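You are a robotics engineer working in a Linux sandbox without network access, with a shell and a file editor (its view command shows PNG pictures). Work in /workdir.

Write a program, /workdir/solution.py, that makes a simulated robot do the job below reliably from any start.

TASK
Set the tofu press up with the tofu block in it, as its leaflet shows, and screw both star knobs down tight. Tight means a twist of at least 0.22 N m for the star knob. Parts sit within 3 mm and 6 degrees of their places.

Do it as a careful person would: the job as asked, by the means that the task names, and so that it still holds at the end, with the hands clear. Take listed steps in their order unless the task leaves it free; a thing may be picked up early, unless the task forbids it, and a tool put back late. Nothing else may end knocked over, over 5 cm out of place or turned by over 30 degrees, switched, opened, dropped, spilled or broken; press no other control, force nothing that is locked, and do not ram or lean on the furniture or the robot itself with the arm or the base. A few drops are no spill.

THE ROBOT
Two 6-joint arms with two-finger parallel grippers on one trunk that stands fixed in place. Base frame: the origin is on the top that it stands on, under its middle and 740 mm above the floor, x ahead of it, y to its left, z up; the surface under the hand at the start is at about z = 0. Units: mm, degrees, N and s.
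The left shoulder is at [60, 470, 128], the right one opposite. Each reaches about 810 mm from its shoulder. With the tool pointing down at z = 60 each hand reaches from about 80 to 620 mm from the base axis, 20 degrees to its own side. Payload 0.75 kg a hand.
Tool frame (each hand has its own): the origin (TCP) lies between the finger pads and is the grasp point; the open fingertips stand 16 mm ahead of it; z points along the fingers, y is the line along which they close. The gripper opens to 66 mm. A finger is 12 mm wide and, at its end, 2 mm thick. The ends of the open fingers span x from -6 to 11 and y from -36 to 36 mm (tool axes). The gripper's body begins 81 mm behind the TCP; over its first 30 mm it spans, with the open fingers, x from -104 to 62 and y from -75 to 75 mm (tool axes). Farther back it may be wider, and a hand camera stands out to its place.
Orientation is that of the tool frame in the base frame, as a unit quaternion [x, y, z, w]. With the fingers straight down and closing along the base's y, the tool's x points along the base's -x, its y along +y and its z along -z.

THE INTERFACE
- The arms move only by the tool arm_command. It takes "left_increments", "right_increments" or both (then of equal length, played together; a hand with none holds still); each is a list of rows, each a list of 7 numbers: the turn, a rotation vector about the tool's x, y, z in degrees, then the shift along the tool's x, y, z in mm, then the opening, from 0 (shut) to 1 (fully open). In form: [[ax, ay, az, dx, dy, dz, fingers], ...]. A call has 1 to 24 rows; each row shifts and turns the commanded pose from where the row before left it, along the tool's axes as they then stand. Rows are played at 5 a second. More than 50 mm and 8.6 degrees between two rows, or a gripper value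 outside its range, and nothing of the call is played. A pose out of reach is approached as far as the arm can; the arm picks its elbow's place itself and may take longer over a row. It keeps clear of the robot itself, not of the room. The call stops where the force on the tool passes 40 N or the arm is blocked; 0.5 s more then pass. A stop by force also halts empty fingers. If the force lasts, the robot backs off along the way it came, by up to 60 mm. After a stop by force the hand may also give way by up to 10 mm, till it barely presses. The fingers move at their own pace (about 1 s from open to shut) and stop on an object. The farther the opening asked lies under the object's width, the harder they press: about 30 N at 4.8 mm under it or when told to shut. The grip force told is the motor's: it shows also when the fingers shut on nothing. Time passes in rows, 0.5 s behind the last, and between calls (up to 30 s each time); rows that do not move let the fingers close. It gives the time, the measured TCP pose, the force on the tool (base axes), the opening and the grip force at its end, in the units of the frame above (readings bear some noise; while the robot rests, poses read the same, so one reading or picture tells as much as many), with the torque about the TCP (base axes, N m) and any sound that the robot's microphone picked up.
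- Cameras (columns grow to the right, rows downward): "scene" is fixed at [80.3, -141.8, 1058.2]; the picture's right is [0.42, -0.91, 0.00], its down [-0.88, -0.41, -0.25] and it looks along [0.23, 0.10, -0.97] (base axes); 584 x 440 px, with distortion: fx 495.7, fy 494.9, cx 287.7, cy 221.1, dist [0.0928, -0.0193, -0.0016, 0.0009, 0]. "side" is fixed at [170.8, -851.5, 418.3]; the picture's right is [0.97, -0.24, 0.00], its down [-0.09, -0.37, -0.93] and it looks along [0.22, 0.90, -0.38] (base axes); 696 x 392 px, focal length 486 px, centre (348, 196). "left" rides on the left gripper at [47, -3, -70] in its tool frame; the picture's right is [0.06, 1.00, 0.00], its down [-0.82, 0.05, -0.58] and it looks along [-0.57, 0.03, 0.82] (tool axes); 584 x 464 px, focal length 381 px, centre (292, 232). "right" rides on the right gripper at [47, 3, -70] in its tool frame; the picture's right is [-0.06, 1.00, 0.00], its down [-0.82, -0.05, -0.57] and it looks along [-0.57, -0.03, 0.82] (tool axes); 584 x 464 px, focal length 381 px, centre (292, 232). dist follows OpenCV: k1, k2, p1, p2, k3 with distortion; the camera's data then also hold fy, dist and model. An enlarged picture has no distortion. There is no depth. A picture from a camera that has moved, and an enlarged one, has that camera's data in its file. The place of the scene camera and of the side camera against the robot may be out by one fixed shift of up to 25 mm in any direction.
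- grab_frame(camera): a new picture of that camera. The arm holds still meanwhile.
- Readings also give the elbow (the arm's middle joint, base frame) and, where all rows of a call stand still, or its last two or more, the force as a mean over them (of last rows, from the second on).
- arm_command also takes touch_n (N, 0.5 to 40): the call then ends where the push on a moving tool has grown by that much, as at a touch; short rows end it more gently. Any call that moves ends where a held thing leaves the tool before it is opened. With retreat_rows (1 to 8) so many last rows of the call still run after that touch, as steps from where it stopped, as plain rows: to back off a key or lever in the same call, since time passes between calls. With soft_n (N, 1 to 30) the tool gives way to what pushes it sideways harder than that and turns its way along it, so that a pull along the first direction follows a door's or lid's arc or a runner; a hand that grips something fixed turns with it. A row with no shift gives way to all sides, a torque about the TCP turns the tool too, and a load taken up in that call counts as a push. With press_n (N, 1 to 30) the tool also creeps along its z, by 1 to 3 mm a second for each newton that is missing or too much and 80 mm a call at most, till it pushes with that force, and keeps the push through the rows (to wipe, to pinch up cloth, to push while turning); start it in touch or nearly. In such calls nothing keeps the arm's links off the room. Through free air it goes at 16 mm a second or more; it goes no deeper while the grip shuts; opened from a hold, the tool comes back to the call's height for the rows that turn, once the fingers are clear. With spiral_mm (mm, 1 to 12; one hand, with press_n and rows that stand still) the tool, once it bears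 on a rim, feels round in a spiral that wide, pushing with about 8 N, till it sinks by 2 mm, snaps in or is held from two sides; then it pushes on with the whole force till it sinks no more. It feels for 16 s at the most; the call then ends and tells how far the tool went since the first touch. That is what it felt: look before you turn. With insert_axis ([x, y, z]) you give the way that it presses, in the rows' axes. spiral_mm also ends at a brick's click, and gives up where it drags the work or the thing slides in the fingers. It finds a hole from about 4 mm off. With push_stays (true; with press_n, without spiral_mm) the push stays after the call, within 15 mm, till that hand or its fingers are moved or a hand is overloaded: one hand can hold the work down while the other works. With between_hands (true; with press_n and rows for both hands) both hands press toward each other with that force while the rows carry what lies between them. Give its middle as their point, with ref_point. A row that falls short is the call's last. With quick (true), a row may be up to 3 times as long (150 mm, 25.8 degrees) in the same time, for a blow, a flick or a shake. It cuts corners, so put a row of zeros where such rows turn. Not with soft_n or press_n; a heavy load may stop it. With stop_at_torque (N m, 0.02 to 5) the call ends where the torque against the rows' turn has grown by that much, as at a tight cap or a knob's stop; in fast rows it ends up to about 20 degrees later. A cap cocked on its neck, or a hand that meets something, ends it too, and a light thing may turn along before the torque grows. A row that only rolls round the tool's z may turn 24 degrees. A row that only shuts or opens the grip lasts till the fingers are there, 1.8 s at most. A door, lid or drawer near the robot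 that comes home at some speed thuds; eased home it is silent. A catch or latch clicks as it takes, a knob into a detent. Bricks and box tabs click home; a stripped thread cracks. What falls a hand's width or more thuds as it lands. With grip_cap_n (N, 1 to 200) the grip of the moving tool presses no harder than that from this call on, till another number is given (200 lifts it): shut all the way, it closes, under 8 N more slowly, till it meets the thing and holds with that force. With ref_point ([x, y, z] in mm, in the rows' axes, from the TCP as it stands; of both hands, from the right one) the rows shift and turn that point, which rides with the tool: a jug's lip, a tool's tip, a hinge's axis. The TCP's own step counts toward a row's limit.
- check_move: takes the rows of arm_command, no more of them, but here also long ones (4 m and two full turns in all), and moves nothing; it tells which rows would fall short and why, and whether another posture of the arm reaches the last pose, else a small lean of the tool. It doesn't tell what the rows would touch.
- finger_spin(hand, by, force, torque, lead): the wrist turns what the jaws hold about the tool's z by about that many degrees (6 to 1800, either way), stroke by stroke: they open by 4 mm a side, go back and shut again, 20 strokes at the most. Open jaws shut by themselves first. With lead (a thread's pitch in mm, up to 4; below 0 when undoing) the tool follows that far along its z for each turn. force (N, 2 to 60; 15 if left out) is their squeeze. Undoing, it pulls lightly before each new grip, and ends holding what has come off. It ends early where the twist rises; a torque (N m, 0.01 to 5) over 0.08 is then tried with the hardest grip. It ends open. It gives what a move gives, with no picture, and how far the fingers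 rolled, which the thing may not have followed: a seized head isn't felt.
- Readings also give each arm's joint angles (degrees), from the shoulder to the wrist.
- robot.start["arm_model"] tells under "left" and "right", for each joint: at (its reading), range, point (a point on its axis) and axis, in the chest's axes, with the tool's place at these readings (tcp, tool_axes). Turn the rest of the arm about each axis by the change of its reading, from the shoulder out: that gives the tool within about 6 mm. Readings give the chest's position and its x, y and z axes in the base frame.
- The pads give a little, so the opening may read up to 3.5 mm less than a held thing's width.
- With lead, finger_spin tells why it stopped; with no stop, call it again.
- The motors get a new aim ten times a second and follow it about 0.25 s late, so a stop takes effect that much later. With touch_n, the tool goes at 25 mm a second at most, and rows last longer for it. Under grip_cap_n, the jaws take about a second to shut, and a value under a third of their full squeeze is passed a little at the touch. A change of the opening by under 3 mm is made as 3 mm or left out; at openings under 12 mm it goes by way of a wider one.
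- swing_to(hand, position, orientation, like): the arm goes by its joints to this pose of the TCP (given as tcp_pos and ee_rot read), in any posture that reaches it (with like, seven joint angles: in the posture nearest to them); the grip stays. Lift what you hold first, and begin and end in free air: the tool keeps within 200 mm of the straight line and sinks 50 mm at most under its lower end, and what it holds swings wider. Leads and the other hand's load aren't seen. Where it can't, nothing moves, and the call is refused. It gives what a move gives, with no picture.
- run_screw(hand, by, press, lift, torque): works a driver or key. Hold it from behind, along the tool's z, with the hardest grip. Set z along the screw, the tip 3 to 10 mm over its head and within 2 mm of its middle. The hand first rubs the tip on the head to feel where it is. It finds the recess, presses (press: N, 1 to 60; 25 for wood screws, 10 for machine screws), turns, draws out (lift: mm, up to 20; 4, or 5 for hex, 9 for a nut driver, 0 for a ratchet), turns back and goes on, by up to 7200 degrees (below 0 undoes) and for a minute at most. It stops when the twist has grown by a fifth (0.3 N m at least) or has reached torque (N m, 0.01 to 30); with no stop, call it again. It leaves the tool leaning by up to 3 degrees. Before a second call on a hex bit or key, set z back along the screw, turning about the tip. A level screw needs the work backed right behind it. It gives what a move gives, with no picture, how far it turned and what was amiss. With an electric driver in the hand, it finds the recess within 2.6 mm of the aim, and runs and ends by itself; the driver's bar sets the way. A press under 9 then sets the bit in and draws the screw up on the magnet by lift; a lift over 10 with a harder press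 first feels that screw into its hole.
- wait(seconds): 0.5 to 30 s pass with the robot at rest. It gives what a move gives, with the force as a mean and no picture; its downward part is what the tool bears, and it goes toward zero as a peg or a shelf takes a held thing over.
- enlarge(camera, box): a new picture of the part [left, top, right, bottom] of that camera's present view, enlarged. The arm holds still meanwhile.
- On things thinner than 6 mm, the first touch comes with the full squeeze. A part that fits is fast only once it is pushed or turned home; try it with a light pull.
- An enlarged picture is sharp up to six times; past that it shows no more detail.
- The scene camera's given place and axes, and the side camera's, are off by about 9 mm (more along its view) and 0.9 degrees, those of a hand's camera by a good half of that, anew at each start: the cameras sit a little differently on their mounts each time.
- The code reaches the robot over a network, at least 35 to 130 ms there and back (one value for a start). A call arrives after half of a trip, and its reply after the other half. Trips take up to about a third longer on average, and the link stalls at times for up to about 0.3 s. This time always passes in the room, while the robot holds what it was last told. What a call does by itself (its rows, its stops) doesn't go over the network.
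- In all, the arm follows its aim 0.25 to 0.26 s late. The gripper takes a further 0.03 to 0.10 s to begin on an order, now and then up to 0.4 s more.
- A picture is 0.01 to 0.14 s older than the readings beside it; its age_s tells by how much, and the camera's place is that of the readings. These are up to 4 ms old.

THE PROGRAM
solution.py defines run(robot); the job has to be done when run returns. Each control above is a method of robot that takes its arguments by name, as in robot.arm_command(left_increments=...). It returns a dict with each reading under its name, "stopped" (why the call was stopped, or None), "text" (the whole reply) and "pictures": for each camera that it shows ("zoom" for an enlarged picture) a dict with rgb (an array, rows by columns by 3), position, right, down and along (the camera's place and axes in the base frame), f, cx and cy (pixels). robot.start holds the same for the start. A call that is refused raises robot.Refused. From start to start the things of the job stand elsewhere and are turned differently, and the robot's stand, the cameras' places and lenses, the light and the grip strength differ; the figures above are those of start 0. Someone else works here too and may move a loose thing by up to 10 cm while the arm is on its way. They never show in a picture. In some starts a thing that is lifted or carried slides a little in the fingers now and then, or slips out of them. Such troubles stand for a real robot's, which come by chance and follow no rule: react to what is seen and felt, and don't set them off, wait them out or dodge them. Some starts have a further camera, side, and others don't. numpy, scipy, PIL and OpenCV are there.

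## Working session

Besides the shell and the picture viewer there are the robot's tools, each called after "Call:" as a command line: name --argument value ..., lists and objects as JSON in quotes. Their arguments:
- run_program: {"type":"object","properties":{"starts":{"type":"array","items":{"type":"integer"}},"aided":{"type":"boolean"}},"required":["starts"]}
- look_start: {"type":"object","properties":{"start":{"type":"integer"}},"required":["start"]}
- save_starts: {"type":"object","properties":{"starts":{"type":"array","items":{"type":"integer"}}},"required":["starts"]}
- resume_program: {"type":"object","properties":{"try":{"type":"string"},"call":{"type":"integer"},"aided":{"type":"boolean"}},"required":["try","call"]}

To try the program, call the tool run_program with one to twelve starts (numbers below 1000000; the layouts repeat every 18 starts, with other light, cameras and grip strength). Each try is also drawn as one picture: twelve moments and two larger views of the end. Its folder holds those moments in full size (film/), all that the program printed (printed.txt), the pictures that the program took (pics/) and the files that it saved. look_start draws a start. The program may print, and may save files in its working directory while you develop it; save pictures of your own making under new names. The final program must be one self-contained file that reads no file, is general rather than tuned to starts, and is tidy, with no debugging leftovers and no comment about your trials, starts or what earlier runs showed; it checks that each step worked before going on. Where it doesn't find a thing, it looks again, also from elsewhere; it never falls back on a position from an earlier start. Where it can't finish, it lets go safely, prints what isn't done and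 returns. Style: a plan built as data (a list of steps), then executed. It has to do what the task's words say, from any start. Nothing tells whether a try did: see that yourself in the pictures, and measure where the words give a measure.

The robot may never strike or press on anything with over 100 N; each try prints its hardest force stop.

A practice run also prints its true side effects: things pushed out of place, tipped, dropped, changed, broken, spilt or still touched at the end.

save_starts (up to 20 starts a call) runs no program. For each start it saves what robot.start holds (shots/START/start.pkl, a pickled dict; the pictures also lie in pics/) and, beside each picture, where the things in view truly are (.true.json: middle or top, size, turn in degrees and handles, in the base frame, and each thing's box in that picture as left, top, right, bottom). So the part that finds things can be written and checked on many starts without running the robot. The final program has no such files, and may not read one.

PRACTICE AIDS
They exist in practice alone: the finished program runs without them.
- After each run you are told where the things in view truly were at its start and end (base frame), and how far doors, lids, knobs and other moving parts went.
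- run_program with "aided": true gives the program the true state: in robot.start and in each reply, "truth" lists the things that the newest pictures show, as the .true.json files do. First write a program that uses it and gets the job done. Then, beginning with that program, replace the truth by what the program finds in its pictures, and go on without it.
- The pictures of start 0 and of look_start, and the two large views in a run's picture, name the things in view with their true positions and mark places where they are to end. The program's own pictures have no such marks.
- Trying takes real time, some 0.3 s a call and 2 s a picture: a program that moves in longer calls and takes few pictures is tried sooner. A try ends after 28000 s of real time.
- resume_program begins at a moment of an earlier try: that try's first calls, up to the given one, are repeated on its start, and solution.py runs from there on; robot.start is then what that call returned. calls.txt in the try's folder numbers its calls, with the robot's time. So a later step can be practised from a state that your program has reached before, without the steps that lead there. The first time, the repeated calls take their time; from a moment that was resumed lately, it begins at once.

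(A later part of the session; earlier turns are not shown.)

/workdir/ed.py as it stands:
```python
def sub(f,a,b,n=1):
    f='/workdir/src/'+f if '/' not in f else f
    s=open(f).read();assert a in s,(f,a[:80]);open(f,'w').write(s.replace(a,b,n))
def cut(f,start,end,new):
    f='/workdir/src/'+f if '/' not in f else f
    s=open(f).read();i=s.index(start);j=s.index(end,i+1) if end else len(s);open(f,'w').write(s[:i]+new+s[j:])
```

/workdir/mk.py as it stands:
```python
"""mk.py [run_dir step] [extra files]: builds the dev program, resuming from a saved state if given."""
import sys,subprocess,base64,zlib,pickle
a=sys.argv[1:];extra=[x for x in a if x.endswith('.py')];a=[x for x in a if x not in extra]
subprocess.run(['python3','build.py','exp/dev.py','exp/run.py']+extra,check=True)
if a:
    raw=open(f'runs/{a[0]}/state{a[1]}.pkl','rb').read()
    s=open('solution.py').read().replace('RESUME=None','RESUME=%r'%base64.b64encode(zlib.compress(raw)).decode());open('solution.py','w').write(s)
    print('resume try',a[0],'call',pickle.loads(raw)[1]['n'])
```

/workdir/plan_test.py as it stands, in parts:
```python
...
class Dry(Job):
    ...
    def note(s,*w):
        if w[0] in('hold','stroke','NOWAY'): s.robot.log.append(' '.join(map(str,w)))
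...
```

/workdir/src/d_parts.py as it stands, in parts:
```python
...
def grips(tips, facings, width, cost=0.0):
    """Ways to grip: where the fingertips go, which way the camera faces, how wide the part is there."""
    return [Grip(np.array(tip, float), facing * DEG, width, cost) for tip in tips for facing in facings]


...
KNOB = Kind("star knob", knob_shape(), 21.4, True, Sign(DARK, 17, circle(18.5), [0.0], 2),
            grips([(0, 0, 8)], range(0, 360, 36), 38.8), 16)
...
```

```bash
cd /workdir && cat src/i_job.py src/j_knobs.py
```

```text
# ---------------------------------------------------------------- putting the parts into the press

Step = namedtuple("Step", "action words kind rod height", defaults=(None, 0, 0))
BOARD_SEAT, KNOB_SEAT, KNOB_ON_TIP = 73.6, 119.6, 127.5
THREADED = (BOARD, COLLAR, SLEEVE, KNOB)


class Builder(Handler):
    def __init__(self, robot):
        super().__init__(robot)
        self.seated, self.attempt = {}, 0

    def loose(self, kind):
        parts = [part for part in self.parts if part.kind is kind and part not in self.seated.values()]
        if not parts:
            raise Setback("no " + kind.name + " is in sight")
        return [part for part in parts if part.parent is self.base] or parts

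    def seat_of(self, step):
        return self.base.pose @ flat(step.rod * ROD_AT, 0, z=step.height)

    def free_spots(self, part):
        """The board may also change hands lying crosswise on the tofu."""
        on_tofu = part.kind is BOARD and (TOFU.name, 0) in self.seated
        return itertools.chain([self.base.pose @ flat(0, 0, np.pi / 2, BOARD_SEAT)] * on_tofu, super().free_spots(part))

    def error_of(self, part, step):
        """How far the part is from its seat: sideways and upward in mm, turned and tilted in degrees."""
        local = inverse(self.seat_of(step)) @ part.pose
        yaw = 0.0 if part.kind.round else abs(wrap(yaw_of(local), np.pi))
        return norm(local[:2, 3]), local[2, 3], yaw / DEG, tilt_of(local) / DEG

    def post_watch(self, arm):
        """The cameras that can tell where the held part is over the press: the other hand's helps with large parts."""
        other, part = self.other(arm), arm.held
        pose = None if part.kind.round else self.vantage(other, [part, self.base], part.pose[:3, 3] - Z * 25)
        if pose is None:
            return [arm] if part.kind.round else [self.scene, arm]
        self.travel(other, pose, within=12)
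        return [other, arm]

    def watch(self, arm, parts, target):
        pose = self.vantage(arm, parts, target)
        if pose is None:
            raise Setback("the " + arm.name + " hand has no view of the press")
        self.travel(arm, pose, within=12)

    def board_sink(self):
        """How far the board lies under its seat at each rod."""
        local = inverse(self.base.pose) @ self.board.pose
        return {rod: BOARD_SEAT - local[2, 3] + local[0, 2] * rod * ROD_AT for rod in (1, -1)}

    def landmarks(self):
        return [self.base] + [part for part in self.seated.values() if part.kind is BOARD]

    def sight(self, arm, cameras, rods=()):
        """Measures the press, the ends of these rods and the held part."""
        wholes, results = {camera: self.view(camera) for camera in cameras}, []
        for board in self.landmarks()[1:]:
            board.loosen(spread(0.1, 0.1, 0.2, 0.3))
        for camera, whole in wholes.items():
            results += [self.observe(part, whole, least=0.45) for part in self.landmarks() if self.shows(part, whole)]
            if rods:
                points = apply(self.base.pose, [(rod * ROD_AT, 0, z) for rod in rods for z in (ROD_TOP, ROD_TOP - 50)])
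                view = self.close_up(camera, whole, points, 30)
                results += [self.observe(self.base, view)] if self.shows(self.base, view) else []
        if results and not any(results):
            raise Setback("the base is not where it was")
        if arm.held:
            self.check_load(arm, wholes)

    def sits_right(self, part, step):
        """The limit widens with each attempt, toward what the job allows."""
        aside, above, turned, tilted = self.error_of(part, step)
        limit = 2.3 if part.kind in THREADED else 1.6 + 0.25 * self.attempt
        return aside < limit and abs(above) < 2.6 and turned < 4 and tilted < 4

    def measure_seated(self, camera, part):
        whole = self.view(camera)
        if self.shows(self.base, whole):
            self.observe(self.base, whole, least=0.45)
        return self.observe(part, self.close_up(camera, whole, part.outline_points(), 30), near=spread(3, 3, 5, 4))

    def confirm(self, arm, part, step, cameras):
        """Looks whether the part has its place in the press, and from more sides while that is in doubt."""
        seat = self.seat_of(step)
        local = inverse(seat) @ part.pose
        if part.kind in THREADED:
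            part.put(seat @ flat(0, 0, yaw_of(local)), spread(1.0, 1.5, 0.7, 1.5), self.base)
        else:
            part.put(seat @ flat(*local[:2, 3], yaw_of(local)), spread(0.6, 1.5, 2, 0.6), self.base)
        self.base.loosen(spread(0, 0.3, 0.7, 0))
        seen, enough = self.measure_seated(cameras[0], part), 1 if part.kind.round else 2
        target, distance = seat[:3, 3] + Z * part.kind.height / 2, 210 if part.kind.round else 330
        for swings in ((0, 30, -30), (70, 100, 50), (-70, -100, -50)):
            if seen >= enough and self.sits_right(part, step):
                break
            self.park(self.other(arm))
            poses = self.viewpoints(arm, target, bearing(arm.shoulder, target), swings, (62, 48, 75), (distance, distance + 60))
            for pose in itertools.islice(poses, 1):
                self.travel(arm, pose, within=12)
                seen += self.measure_seated(arm, part)
        self.note("CONFIRM", part.name, seen, np.array(self.error_of(part, step)), (inverse(seat) @ part.pose)[:2, 3])
        if not seen or not self.sits_right(part, step):
            raise Setback("the " + part.name + " does not sit right")
        self.seated[step.kind.name, step.rod] = part

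    def lay(self, step):
        """Lets the pan, the grid or the tofu go just over its seat, so that it drags nothing along."""
        below = max([BASE_TOP + 5] + [part.local[2, 3] + part.kind.height for part in self.seated.values()])
        rise = below - step.height + 16
        arm = self.fetch(self.loose(step.kind), self.seat_of(step), rise)
        part, goal = arm.held, self.bring(arm, lambda: self.seat_of(step), rise)
        cameras = self.post_watch(arm)
        self.sight(arm, cameras)
        self.settle(arm, shifted(goal(), Z * (rise - 9)), within=1.0, rounds=6)
        self.sight(arm, cameras)
        self.steer(arm, goal, [height for height in (28, 20, 12, 7) if height < rise - 12])
        self.sight(arm, cameras)
        self.settle(arm, shifted(goal(), Z * 1.8), within=0.5, rounds=12)
        self.note("  NOTE release", step_between(goal(), arm.pose) / [DEG, DEG, DEG, 1, 1, 1], arm.force)
        self.leave(arm, arm.grip.width + 10)
        self.confirm(arm, part, step, cameras)

    def press_home(self, arm, goal, cameras):
        """Centres the board, which can catch on the rods, until the tofu gives under both of its ends."""
        for _ in range(3):
            self.sight(arm, cameras)
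            self.settle(arm, shifted(goal(), Z * 3), within=0.5, rounds=12)
            self.lower(arm, goal, -2.5, give=7)
            self.sight(arm, cameras)
            self.note("  NOTE home", self.board_sink(), (inverse(self.base.pose) @ self.board.pose)[:2, 3], arm.force, self.heights())
            if min(self.board_sink().values()) > 0.7:
                break
            self.rise(arm, 8)
        else:
            self.settle(arm, shifted(goal(), Z * 1.8), within=0.5, rounds=12)

    def thread(self, step):
        """Slides the board, a collar or a sleeve down the rods, or sets a knob on its rod."""
        travel = ROD_TOP - step.height
        arm = self.fetch(self.loose(step.kind), self.seat_of(step), travel + 12)
        part, goal = arm.held, self.bring(arm, lambda: self.seat_of(step), travel + 12)
        rods = [step.rod] if step.rod else [1, -1]
        cameras = self.post_watch(arm)
        self.sight(arm, cameras, rods)
        for _ in range(4):
            self.settle(arm, shifted(goal(), Z * (travel + 9)), within=1.5, rounds=4)
            self.sight(arm, cameras, rods)
            self.steer(arm, goal, [travel + 5])
            self.settle(arm, shifted(goal(), Z * (travel + 2.5)), within=0.9, rounds=6)
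            self.note("  over", step_between(shifted(goal(), Z * travel), arm.pose) / [DEG, DEG, DEG, 1, 1, 1])
            self.lower(arm, goal, travel - 6)
            self.note("  then", np.array(self.error_of(part, step)), arm.force)
            if self.error_of(part, step)[1] > travel - 3:
                self.play(arm, [self.row(arm)] * 3, spiral_mm=4, **self.pressing(arm, 2))
                self.note("  felt", np.array(self.error_of(part, step)), arm.force, self.heights())
                if self.error_of(part, step)[1] < min(4, travel - 10):
                    self.rise(arm, 12)
            self.base.loosen(spread(0, 0.2, 0.5, 0))
            self.sight(arm, cameras, rods)
            self.note("  now", np.array(self.error_of(part, step)))
            if self.error_of(part, step)[1] < travel - 3:
                break
            self.rise(arm, 12)
        else:
            raise Setback("the " + part.name + " does not go on")
        self.steer(arm, goal, np.arange(self.error_of(part, step)[1] - 7, 3, -7))
        if part.kind is BOARD:
            self.press_home(arm, goal, cameras)
        elif part.kind is KNOB:
            self.lower(arm, goal, -1.5)
        else:
            self.touch_down(arm, goal, 2 if part.kind is COLLAR else -1.5)
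        self.note("  slid", np.array(self.error_of(part, step)), arm.force)
        self.leave(arm, arm.grip.width + 12)
        self.confirm(arm, part, step, cameras)


# ---------------------------------------------------------------- screwing the knobs down

THREAD_PITCH, NOTCH, KNOB_GAP = 1.25, 36 * DEG, 56
SNUG, FIRM, TIGHT = 0.16, 0.37, 0.46  # N m as the wrist reads them, which is with its own friction
HELD_DOWN = 4.2  # mm; the tofu springs back from this


class Fitter(Builder):
    def best_stroke(self, knob, arms, alone=True):
        """The easiest long turn of the knob, as (hold at its anticlockwise end, angle)."""
        options = []
        for arm, lean in itertools.product(arms, range(0, 31, 6)):
            holds = [Hold(0, arm, grip, tool_in_part(grip, lean * DEG)) for grip in KNOB.grips[::-1]]
            postures = [Posture(arm.shoulder, knob.pose @ hold.local) for hold in holds]
            free = [posture.strain() < 0.97 and self.room(arm, posture.tool, 54, [knob], alone=alone) > 8 for posture in postures]
            for first, count in itertools.product(range(10), range(1, 7)):
                way = np.arange(first, first + count + 1) % 10
                if all(free[k] for k in way) and np.all(np.diff([postures[k].roll for k in way]) > 0):
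                    strain = max(postures[k].strain() for k in way)
                    options.append((lean / 12 + 6 / count + strain ** 4, holds[first], count * NOTCH))
        if not options:
            raise Setback("no hand can turn the star knob")
        return cheapest(options)[1:]

    def wind(self, arm, axis, angle, shift=np.zeros(3), **options):
        """Turns the tool clockwise about the upright line through a point, which meanwhile shifts by so much."""
        count = int(abs(angle) / (7.5 * DEG)) + 1
        poses = [shifted(turned_about(arm.pose, -Z * angle * share, axis), shift * share)
                 for share in np.linspace(0, 1, count + 1)[1:]]
        return self.follow(arm, poses, **options)

    def track_knob(self, arm, knob):
        """Measures the knob on its rod, and with it where the press now stands."""
        whole = self.view(arm)
        for part in self.landmarks():
            part.loosen(spread(0, 0.5, 1.0, 0) if part is self.base else spread(0.2, 0.2, 0.3, 0.7))
            if self.shows(part, whole):
                self.observe(part, whole, least=0.45)
        view, start = self.close_up(arm, whole, knob.outline_points(), 30), knob.pose
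        for angle in (24, -24, 0):
            if self.observe(knob, view, near=spread(1, 12, 2, 2)):
                return
            knob.put(start @ flat(0, 0, angle * DEG), spread(0.7, 12, 0.5, 2), self.base)
        raise Setback("the star knob is not where it was")

    def pull_tight(self, arm, knob, steps):
        """Turns the gripped knob on by small steps; says whether it bore the full twist, or all that the grip gives."""
        peak = 0.0
        for _ in range(steps):
            self.wind(arm, knob.pose[:3, 3], 2 * DEG)
            peak = max(peak, -arm.twist)
            self.note("    pull", round(arm.gap, 1), round(arm.twist, 2))
            if peak > TIGHT or (peak > FIRM and -arm.twist < peak - 0.18):
                return True
        return False

    def grip_knob(self, arm):
        self.set_fingers(arm, 0)
        if abs(arm.gap - KNOB.grips[0].width + 2.5) > 3:
            self.set_fingers(arm, KNOB_GAP)
            raise Setback("the fingers missed the star knob")

    def stroke(self, arm, knob, angle):
        """Grips the knob, turns it once and lets go; gives the angle turned and whether the knob has stopped."""
        self.grip_knob(arm)
        start, axis = arm.pose, knob.pose[:3, 3]
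        drift = (axis - apply(self.stand, knob.local[:3, 3])) * [1, 1, 0]
        shift = -unit(drift) * np.clip(0.4 * (norm(drift) - 4), 0, 3) - Z * THREAD_PITCH * angle / (2 * np.pi)
        if angle > 0:
            reply = self.wind(arm, axis, angle, shift, stop_at_torque=SNUG, **self.pressing(arm, 2))
            self.note("  NOTE after", step_between(start, arm.pose)[3:], arm.force, reply["stopped"])
            stopped = bool(reply["stopped"] or -arm.twist > SNUG) and self.pull_tight(arm, knob, 20)
        else:
            stopped = self.wind(arm, axis, angle, shift)["stopped"]
        turned = wrap(yaw_of(start) - yaw_of(arm.pose) - angle / 2) + angle / 2
        self.note("  turned", round(turned / DEG), stopped, round(arm.twist, 2), "other", self.other(arm).force[2], round(self.other(arm).pose[2, 3], 1), "z", round(knob.local[2, 3], 1), "base", self.base.pose[:2, 3], round(yaw_of(self.base.pose) / DEG, 1), self.heights())
        self.set_fingers(arm, KNOB_GAP)
        self.note("  NOTE open", step_between(start, arm.pose)[3:], arm.force)
        local = flat(np.sign(knob.local[0, 3]) * ROD_AT, 0, yaw_of(knob.local) - turned,
                     knob.local[2, 3] - THREAD_PITCH * turned / (2 * np.pi))
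        knob.put(self.base.pose @ local, spread(0.7, 5, 0.3, 0.7), self.base)
        return turned, stopped

    def screw(self, knob, hold, angle, height):
        """Turns the knob down past this height, or up where the angle is negative; says whether it stopped before."""
        arm, facing = hold.arm, yaw_of(knob.local) + min(angle, 0)

        def goal():
            spin = facing + wrap(yaw_of(knob.local) - facing, NOTCH)
            return frame(self.base.pose[:3, :3] @ turn(Z * spin), knob.pose[:3, 3]) @ hold.local

        self.note("stroke", arm.name, angle / DEG, "lean", -np.arcsin(hold.local[2, 0]) / DEG)
        self.travel(arm, shifted(goal(), Z * 35))
        self.track_knob(arm, knob)
        self.set_fingers(arm, KNOB_GAP)
        self.steer(arm, goal, (20, 10, 3))
        for _ in range(int(12 * 2 * np.pi / abs(angle))):
            self.track_knob(arm, knob)
            if (height - knob.local[2, 3]) * angle > 0:
                return False
            self.settle(arm, goal(), within=1.0, rounds=5)
            turned, stopped = self.stroke(arm, knob, angle)
            if stopped:
                return True
            self.wind(arm, knob.pose[:3, 3], wrap(yaw_of(arm.pose) - yaw_of(goal()) + turned) - turned)
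        raise Setback("the star knob does not follow its thread")

    def run_down(self, step):
        """Brings the knob to just over its sleeve, from above or, where it has gone too far, from below."""
        knob = self.seated[KNOB.name, step.rod]
        for sense, height in ((-1, KNOB_SEAT + 0.6), (1, KNOB_SEAT + 1.6)):
            if (knob.local[2, 3] - height) * sense > 0.4:
                hold, angle = self.best_stroke(knob, self.arms)
                self.park(self.other(hold.arm))
                self.screw(knob, hold, sense * angle, height)
                self.leave(hold.arm, KNOB_GAP)
        if abs(knob.local[2, 3] - KNOB_SEAT - 1) > 1.6:
            raise Setback("the star knob sticks on its rod")

    def pressing_pose(self, arm, rod):
        """Where the shut fingers can bear on the board's handle with the hand well away from the knob on this rod."""
        tips = finger_shape(0).corners
        spot, axis = apply(self.base.pose, (-rod * 28, 0, BOARD_SEAT + BOARD.height)), apply(self.base.pose, X * rod * ROD_AT)
        options = []
        for toward, lean, roll in itertools.product(range(0, 360, 20), (14, 24, 34, 44), range(0, 360, 30)):
            rot = pointing_down(toward * DEG, lean * DEG) @ turn(Z * roll * DEG)
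            pose = frame(rot, spot - rot @ tips[(tips @ rot[2]).argmin()])
            near = np.linalg.norm(apply(pose, hand_shape(0).cloud)[:, :2] - axis[:2], axis=1).min()
            options.append((self.effort(arm, [pose, shifted(pose, Z * LIFT)]) + max(0, 115 - near) / 6 + lean / 30, pose))
        for cost, pose in sorted(options, key=lambda option: option[0]):
            if cost < np.inf and self.room(arm, shifted(pose, -Z * HELD_DOWN), 0, [self.board], alone=True) > 9:
                return pose
        raise Setback("no hand can hold the board down")

    def gauge(self, arm):
        """Measures the board's height; gives how far it lies under its seat at each rod."""
        whole = self.view(arm)
        self.base.loosen(spread(0, 0.2, 0.5, 0))
        self.board.loosen(spread(0.8, 0.2, 0.4, 2.5))
        if not (self.observe(self.base, whole, least=0.45) and self.observe(self.board, whole, least=0.45)):
            raise Setback("the press is not where it was")
        return self.board_sink()

    def hold_board(self, arm, rod):
        """Presses the board down with one hand, under the other's eye, so that the knob runs free to its seat."""
        watcher = self.other(arm)
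        local = inverse(self.base.pose) @ self.pressing_pose(arm, rod)

        def goal():
            return self.base.pose @ local

        self.park(watcher)
        self.set_fingers(arm, 0)
        self.travel(arm, shifted(goal(), Z * LIFT))
        self.sight(arm, [arm])
        self.watch(watcher, [self.board, self.base], self.board.pose[:3, 3])
        self.gauge(watcher)
        self.steer(arm, goal, (20, 10, 5))
        self.settle(arm, shifted(goal(), Z * 3), rounds=5)
        for _ in range(18):
            self.follow(arm, [shifted(arm.pose, -Z * 1.5)], stride=1)
            sink = self.gauge(watcher)
            if sink[rod] > HELD_DOWN or sink[rod] + sink[-rod] > 2.6 * HELD_DOWN or arm.force[2] > BEARING:
                break
        self.note("  NOTE press", sink, arm.pose[:3, 3] - goal()[:3, 3], arm.force, self.heights())

    def tighten(self, step):
        """Screws the knob tight while the other hand holds the board down, and tries it again with the board let go."""
        knob = self.seated[KNOB.name, step.rod]
        self.run_down(step)
        arm = self.best_stroke(knob, self.arms)[0].arm
        helper = self.other(arm)
        self.hold_board(helper, step.rod)
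        stopped = self.screw(knob, *self.best_stroke(knob, [arm], alone=False), KNOB_SEAT - 1.5)
        self.rise(helper, 30)
        if stopped:
            self.grip_knob(arm)
            stopped = self.pull_tight(arm, knob, 8)
        self.leave(arm, KNOB_GAP)
        self.track_knob(arm, knob)
        self.set_fingers(helper, FULL_GAP)
        self.park(helper)
        self.note("  NOTE tight", stopped, knob.local[2, 3], self.heights())
        if not stopped or abs(knob.local[2, 3] - KNOB_SEAT) > 2:
            raise Setback("the star knob is not tight on its seat")
```

```bash
cd /workdir && cat src/k_plan.py exp/dev.py exp/run.py ev.py kt lg
```

```text
# ---------------------------------------------------------------- the plan

ATTEMPTS = 5


class Job(Fitter):
    def clear_hands(self):
        for arm in sorted(self.arms, key=lambda arm: arm.held is not None):
            if not arm.held and arm.pose[2, 3] < 200:
                self.rise(arm, 40)
            self.clear_press(arm)
            if arm.held:
                self.unload(arm)
            self.set_fingers(arm, FULL_GAP, grip_cap_n=NO_CAP)
            self.park(arm)

    def recover(self):
        """Frees the hands, takes them out of sight and looks afresh at all that is not yet in the press."""
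        self.clear_hands()
        self.review([part for part in self.parts if part is not self.leaflet and part.parent is not self.base])

    def get_ready(self, step):
        self.wake()

    def stand_back(self, step):
        self.clear_hands()

    def carry_out(self, step):
        """Tries the step until it works out; gives what went wrong last where it never does."""
        for attempt in range(ATTEMPTS):
            self.attempt = attempt
            try:
                if attempt:
                    self.recover()
                step.action(self, step)
                return None
            except Setback as setback:
                self.note("Setback:", setback)
                trouble = str(setback)
        return trouble

    def give_up(self):
        """Sets down what the hands hold and takes them away; failing that, opens them just over what lies below."""
        try:
            self.clear_hands()
        except Setback:
            for arm in self.arms:
                if arm.held:
                    self.follow(arm, [shifted(arm.pose, -Z * arm.pose[2, 3])], stride=5, touch_n=6)
                self.leave(arm, FULL_GAP)


PLAN = [
    Step(Job.get_ready, "find the parts"),
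    Step(Job.lay, "put the drip pan into the frame", PAN, 0, 20),
    Step(Job.lay, "put the draining grid into the pan", GRID, 0, 23.6),
    Step(Job.lay, "put the tofu on the grid", TOFU, 0, 31.6),
    Step(Job.thread, "put the pressing board on the rods", BOARD, 0, BOARD_SEAT),
    Step(Job.thread, "put a steel collar on the first rod", COLLAR, 1, 87.6),
    Step(Job.thread, "put a steel collar on the second rod", COLLAR, -1, 87.6),
    Step(Job.thread, "put a spacer sleeve on the first rod", SLEEVE, 1, 95.6),
    Step(Job.thread, "put a spacer sleeve on the second rod", SLEEVE, -1, 95.6),
    Step(Job.thread, "put a star knob on the first rod", KNOB, 1, KNOB_ON_TIP),
    Step(Job.run_down, "run the first knob down to its sleeve", KNOB, 1, KNOB_SEAT),
    Step(Job.thread, "put a star knob on the second rod", KNOB, -1, KNOB_ON_TIP),
    Step(Job.run_down, "run the second knob down to its sleeve", KNOB, -1, KNOB_SEAT),
    Step(Job.tighten, "screw the first knob tight", KNOB, 1, KNOB_SEAT),
    Step(Job.tighten, "screw the second knob tight", KNOB, -1, KNOB_SEAT),
    Step(Job.stand_back, "take the hands away"),
]


def run(robot):
    job = Job(robot)
    for done, step in enumerate(PLAN):
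        trouble = job.carry_out(step)
        if trouble:
            print("Stopped, as " + trouble + ". Not done: " + "; ".join(left.words for left in PLAN[done:]) + ".")
            with contextlib.suppress(Setback):
                job.give_up()
            return
    print("The press is set up with the tofu in it, and both star knobs are tight.")
import time,pickle,sys
np.set_printoptions(precision=2,suppress=True,linewidth=170)
def draw(view,bodies,others=(),within=1.5):
    im=(view.rgb*view.tint).clip(0,255).astype(np.uint8)[:,:,::-1].copy()
    for b in bodies:
        o=Outline(view,b,others)
        if not len(o): continue
        for p,a in zip(o.pixels,o.agreement(within)):
            cv2.circle(im,tuple(int(round(v*16)) for v in p),14,(255,60,0) if a else (0,0,255),-1,cv2.LINE_AA,4)
    return im
NFIT=[0];LOGF=open("fits.txt","w")
def trace(self,part,view,fit,good):
    s=step_between(fit.expected,fit.pose);NFIT[0]+=1
    cam=view.eye.parent.name if view.eye.parent else 'scene'
    LOGF.write(f"fit{NFIT[0]:03d} {cam} {part.name} {'ok' if good else 'BAD'} sh {fit.share:.2f} n {fit.count} sur {fit.surprise:.1f} rot {s[:3]/DEG} pos {s[3:]}{true_of(self,part,fit)}\n");LOGF.flush()
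    cv2.imwrite(f'fit{NFIT[0]:03d}.jpg',draw(view,[Body(part.shape,fit.pose)],self.screens(part,view.eye)),[cv2.IMWRITE_JPEG_QUALITY,80])
Rig.trace=trace
def note(self,*w):
    print(*w);LOGF.write('# '+' '.join(map(str,w))+'\n');LOGF.flush()
Rig.note=note

def true_of(g,part,fit):
    r=getattr(g.robot,'last',None)
    if not r or part is g.leaflet: return ''
    t=r['truth'];t=t['things'] if isinstance(t,dict) else t
    c=apply(fit.pose,Z*part.kind.height/2)
    t=[x for x in t if x['name']=={'base':'press base'}.get(part.name,part.name)]
    if not t: return ''
    x=min(t,key=lambda x:norm(c-x['centre']))
    return f" TRUE-est {(x['centre']-c).round()} tilt {x.get('tilt')}"+(f" {x['size']}" if part.kind is TOFU else '')

def heights(self):
    r=getattr(self.robot,'last',None)
    if not r: return ''
    t=r['truth'];t=t['things'] if isinstance(t,dict) else t
    return ' '.join(x['name'].split()[-1][:3]+'%d'%x['foot_top_z'][0] for x in t if x['name'].split()[-1] in('board','sleeve','knob'))
Rig.heights=heights
import json,traceback,base64,zlib,os
NAMES={'base':'press base','leaflet':'tofu press leaflet'}
RESUME=None
class Counted:
    def __init__(s,robot,n=0): s.robot=robot;s.n=n;s.start=robot.start;s.Refused=robot.Refused;s.last=None
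    def __getattr__(s,k):
        f=getattr(s.robot,k)
        def g(**a):
            s.n+=1;r=f(**a)
            if 'truth' in r and r['truth']: s.last=r
            return r
        return g
def snapshot(g):
    nodes=[g.scene]+g.inventory+[n for a in g.arms for n in(a.camera,a.fingers)]
    start={k:v for k,v in g.robot.start.items() if k not in('pictures','truth')}
    start['pictures']={c:{k:v for k,v in p.items() if k!='rgb'} for c,p in g.robot.start['pictures'].items()}
    return dict(stand=g.stand,n=g.robot.n,start=start,cov=g.belief.cov,locals=[n.local for n in nodes],child=[p.parent is g.base for p in g.inventory],found=[p.found for p in g.inventory],
        arms=[(a.offset,a.slack,a.read,a.gap,a.opening) for a in g.arms],seated={k:g.inventory.index(p) for k,p in g.seated.items()})
def restore(robot,d):
    r=Counted(robot,d['n']);r.start=d['start'];g=Job(r)
    nodes=[g.scene]+g.inventory+[n for a in g.arms for n in(a.camera,a.fingers)]
    for n,l in zip(nodes,d['locals']): n.local=l
    for p,c,f in zip(g.inventory,d['child'],d['found']): p.parent=g.base if c else None;p.found=f
    for a,v in zip(g.arms,d['arms']): a.offset,a.slack,a.read,a.gap,a.opening=v;a.correct(0,0)
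    g.belief.cov=d['cov'];g.seated={k:g.inventory[i] for k,i in d['seated'].items()}
    g.stand=d.get('stand',g.base.pose)
    g.call('wait',seconds=0.5)
    return g
def run(robot):
    first=0
    if RESUME: first,d=pickle.loads(zlib.decompress(base64.b64decode(RESUME)));g=restore(robot,d);first+='v2' not in d
    else: g=Job(Counted(robot))
    try:
        for i,step in list(enumerate(PLAN))[first:]:
            pickle.dump((i,dict(snapshot(g),v2=1)),open(f'state{i}.pkl','wb'))
            g.note('==',i,step.words,'call',g.robot.n,'cpu',round(time.process_time()))
            if g.carry_out(step): g.note('GAVE UP');g.give_up();break
            if i==0: g.note('PARTS',[(p.name.split()[-1],p.pose[:2,3].round().tolist()) for p in g.parts])
        else: g.note('DONE')
    except Exception: traceback.print_exc(file=sys.stdout,limit=-3)
    g.robot.grab_frame(camera='scene');json.dump(g.robot.last and g.robot.last['truth'],open('end.json','w'));print(' '*2500)
"""ev.py RUNPREFIX: one line for each try: outcome, errors of the parts against the base, setbacks."""
import sys,glob,json,re,numpy as np
Z={'drip pan':31,'draining grid':42.6,'tofu block':52.6,'pressing board':90.6,'steel collar':91.6,'spacer sleeve':107.6,'star knob':130.3}
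for d in sorted(glob.glob(f'/workdir/runs/{sys.argv[1]}*'),key=lambda s:int(s.split('start')[-1])):
    try: log=open(d+'/fits.txt').read()
    except Exception: log=''
    out=d.split('/')[-1]+(' DONE' if '# DONE' in log else ' GAVEUP' if 'GAVE UP' in log else ' CRASH')
    try:
        t=json.load(open(d+'/end.json'));t=t['things'] if isinstance(t,dict) else t
        b=[x for x in t if x['name']=='press base'][0];a=np.radians(b['yaw']);R=np.array([[np.cos(a),np.sin(a)],[-np.sin(a),np.cos(a)]])
        for x in t:
            if x['name'] in Z:
                p=R@(np.array(x['centre'][:2])-b['centre'][:2]);r=x['name'].split()[-1] in('collar','sleeve','knob')
                if r: p[0]=abs(p[0])-90
                e=np.hypot(*p);dz=x['centre'][2]-Z[x['name']];y=0 if r else abs((x['yaw']-b['yaw']+90)%180-90)
                if e>2.2 or abs(dz)>1.2 or y>2.5 or x['tilt']>2: out+=f" [{x['name'].split()[-1]} {e:.1f} dz{dz:.1f} y{y:.0f} t{x['tilt']}]"
    except Exception as e: out+=' (no truth)'
    step='';ev=[]
    for l in log.split('\n'):
        if l.startswith('# =='): step=l.split()[2];calls=l.split()[-3]
        if 'Setback' in l: ev.append(step+':'+l[11:].replace('the ','')[:48])
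    homes=log.count('NOTE home');felt=log.count('  felt')
    print(out,'calls',calls if step else '','home',homes,'felt',felt,'|','; '.join(ev))
    p=open(d+'/printed.txt').read()
    if 'Traceback' in p: print('   ',' / '.join(l.strip()[:130] for l in p[p.index('Traceback'):].split('\n')[1:] if l.strip(' ~^'))[-600:])
#!/bin/bash
grep "turned\|== \|stroke\|Setback\|NOTE\|pull\|felt" runs/$1/fits.txt | sed 's/  */ /g; s/other \([^ ]*\) [^ ]* z / o\1 z/; s/sle[0-9]* //g; s/np.float64(\(-\?[0-9]*\.[0-9]\)[0-9e-]*)/\1/g; s/# turned /T/; s/False/F/; s/\([0-9]\.[0-9][0-9]\)[0-9]*/\1/g; s/base //; s/# NOTE //; s/None//; s/\[ /[/g; s/ \]/]/g' | cut -c1-${2:-130} | awk '/pull/{printf "(%s %s)",$3,$4;next}/^after|^T/{printf "%s ",$0;next}{print}'
sed 's/ *$//' runs/$1/printed.txt | grep -A12 Traceback | grep -v '^ *[~^]*$' | cut -c1-200
#!/bin/bash
# lg RUN [lines]: tail of fits + traceback
tail -n ${2:-30} runs/$1/fits.txt | cut -c1-230 | sed 's/  */ /g'
sed 's/ *$//' runs/$1/printed.txt | grep -A12 Traceback | grep -v '^ *[~^]*$' | cut -c1-200
```

```bash
cd /workdir && python3 - <<'E'
from ed import sub
sub('src/j_knobs.py','''        if abs(arm.gap - KNOB.grips[0].width + 2.5) > 3:
''','''        if abs(arm.gap - KNOB.grips[0].width + 2.5) > 3:
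            self.note("  NOTE gap", arm.gap, arm.force)
''')
E
python3 mk.py
```

```text
(no output)
```

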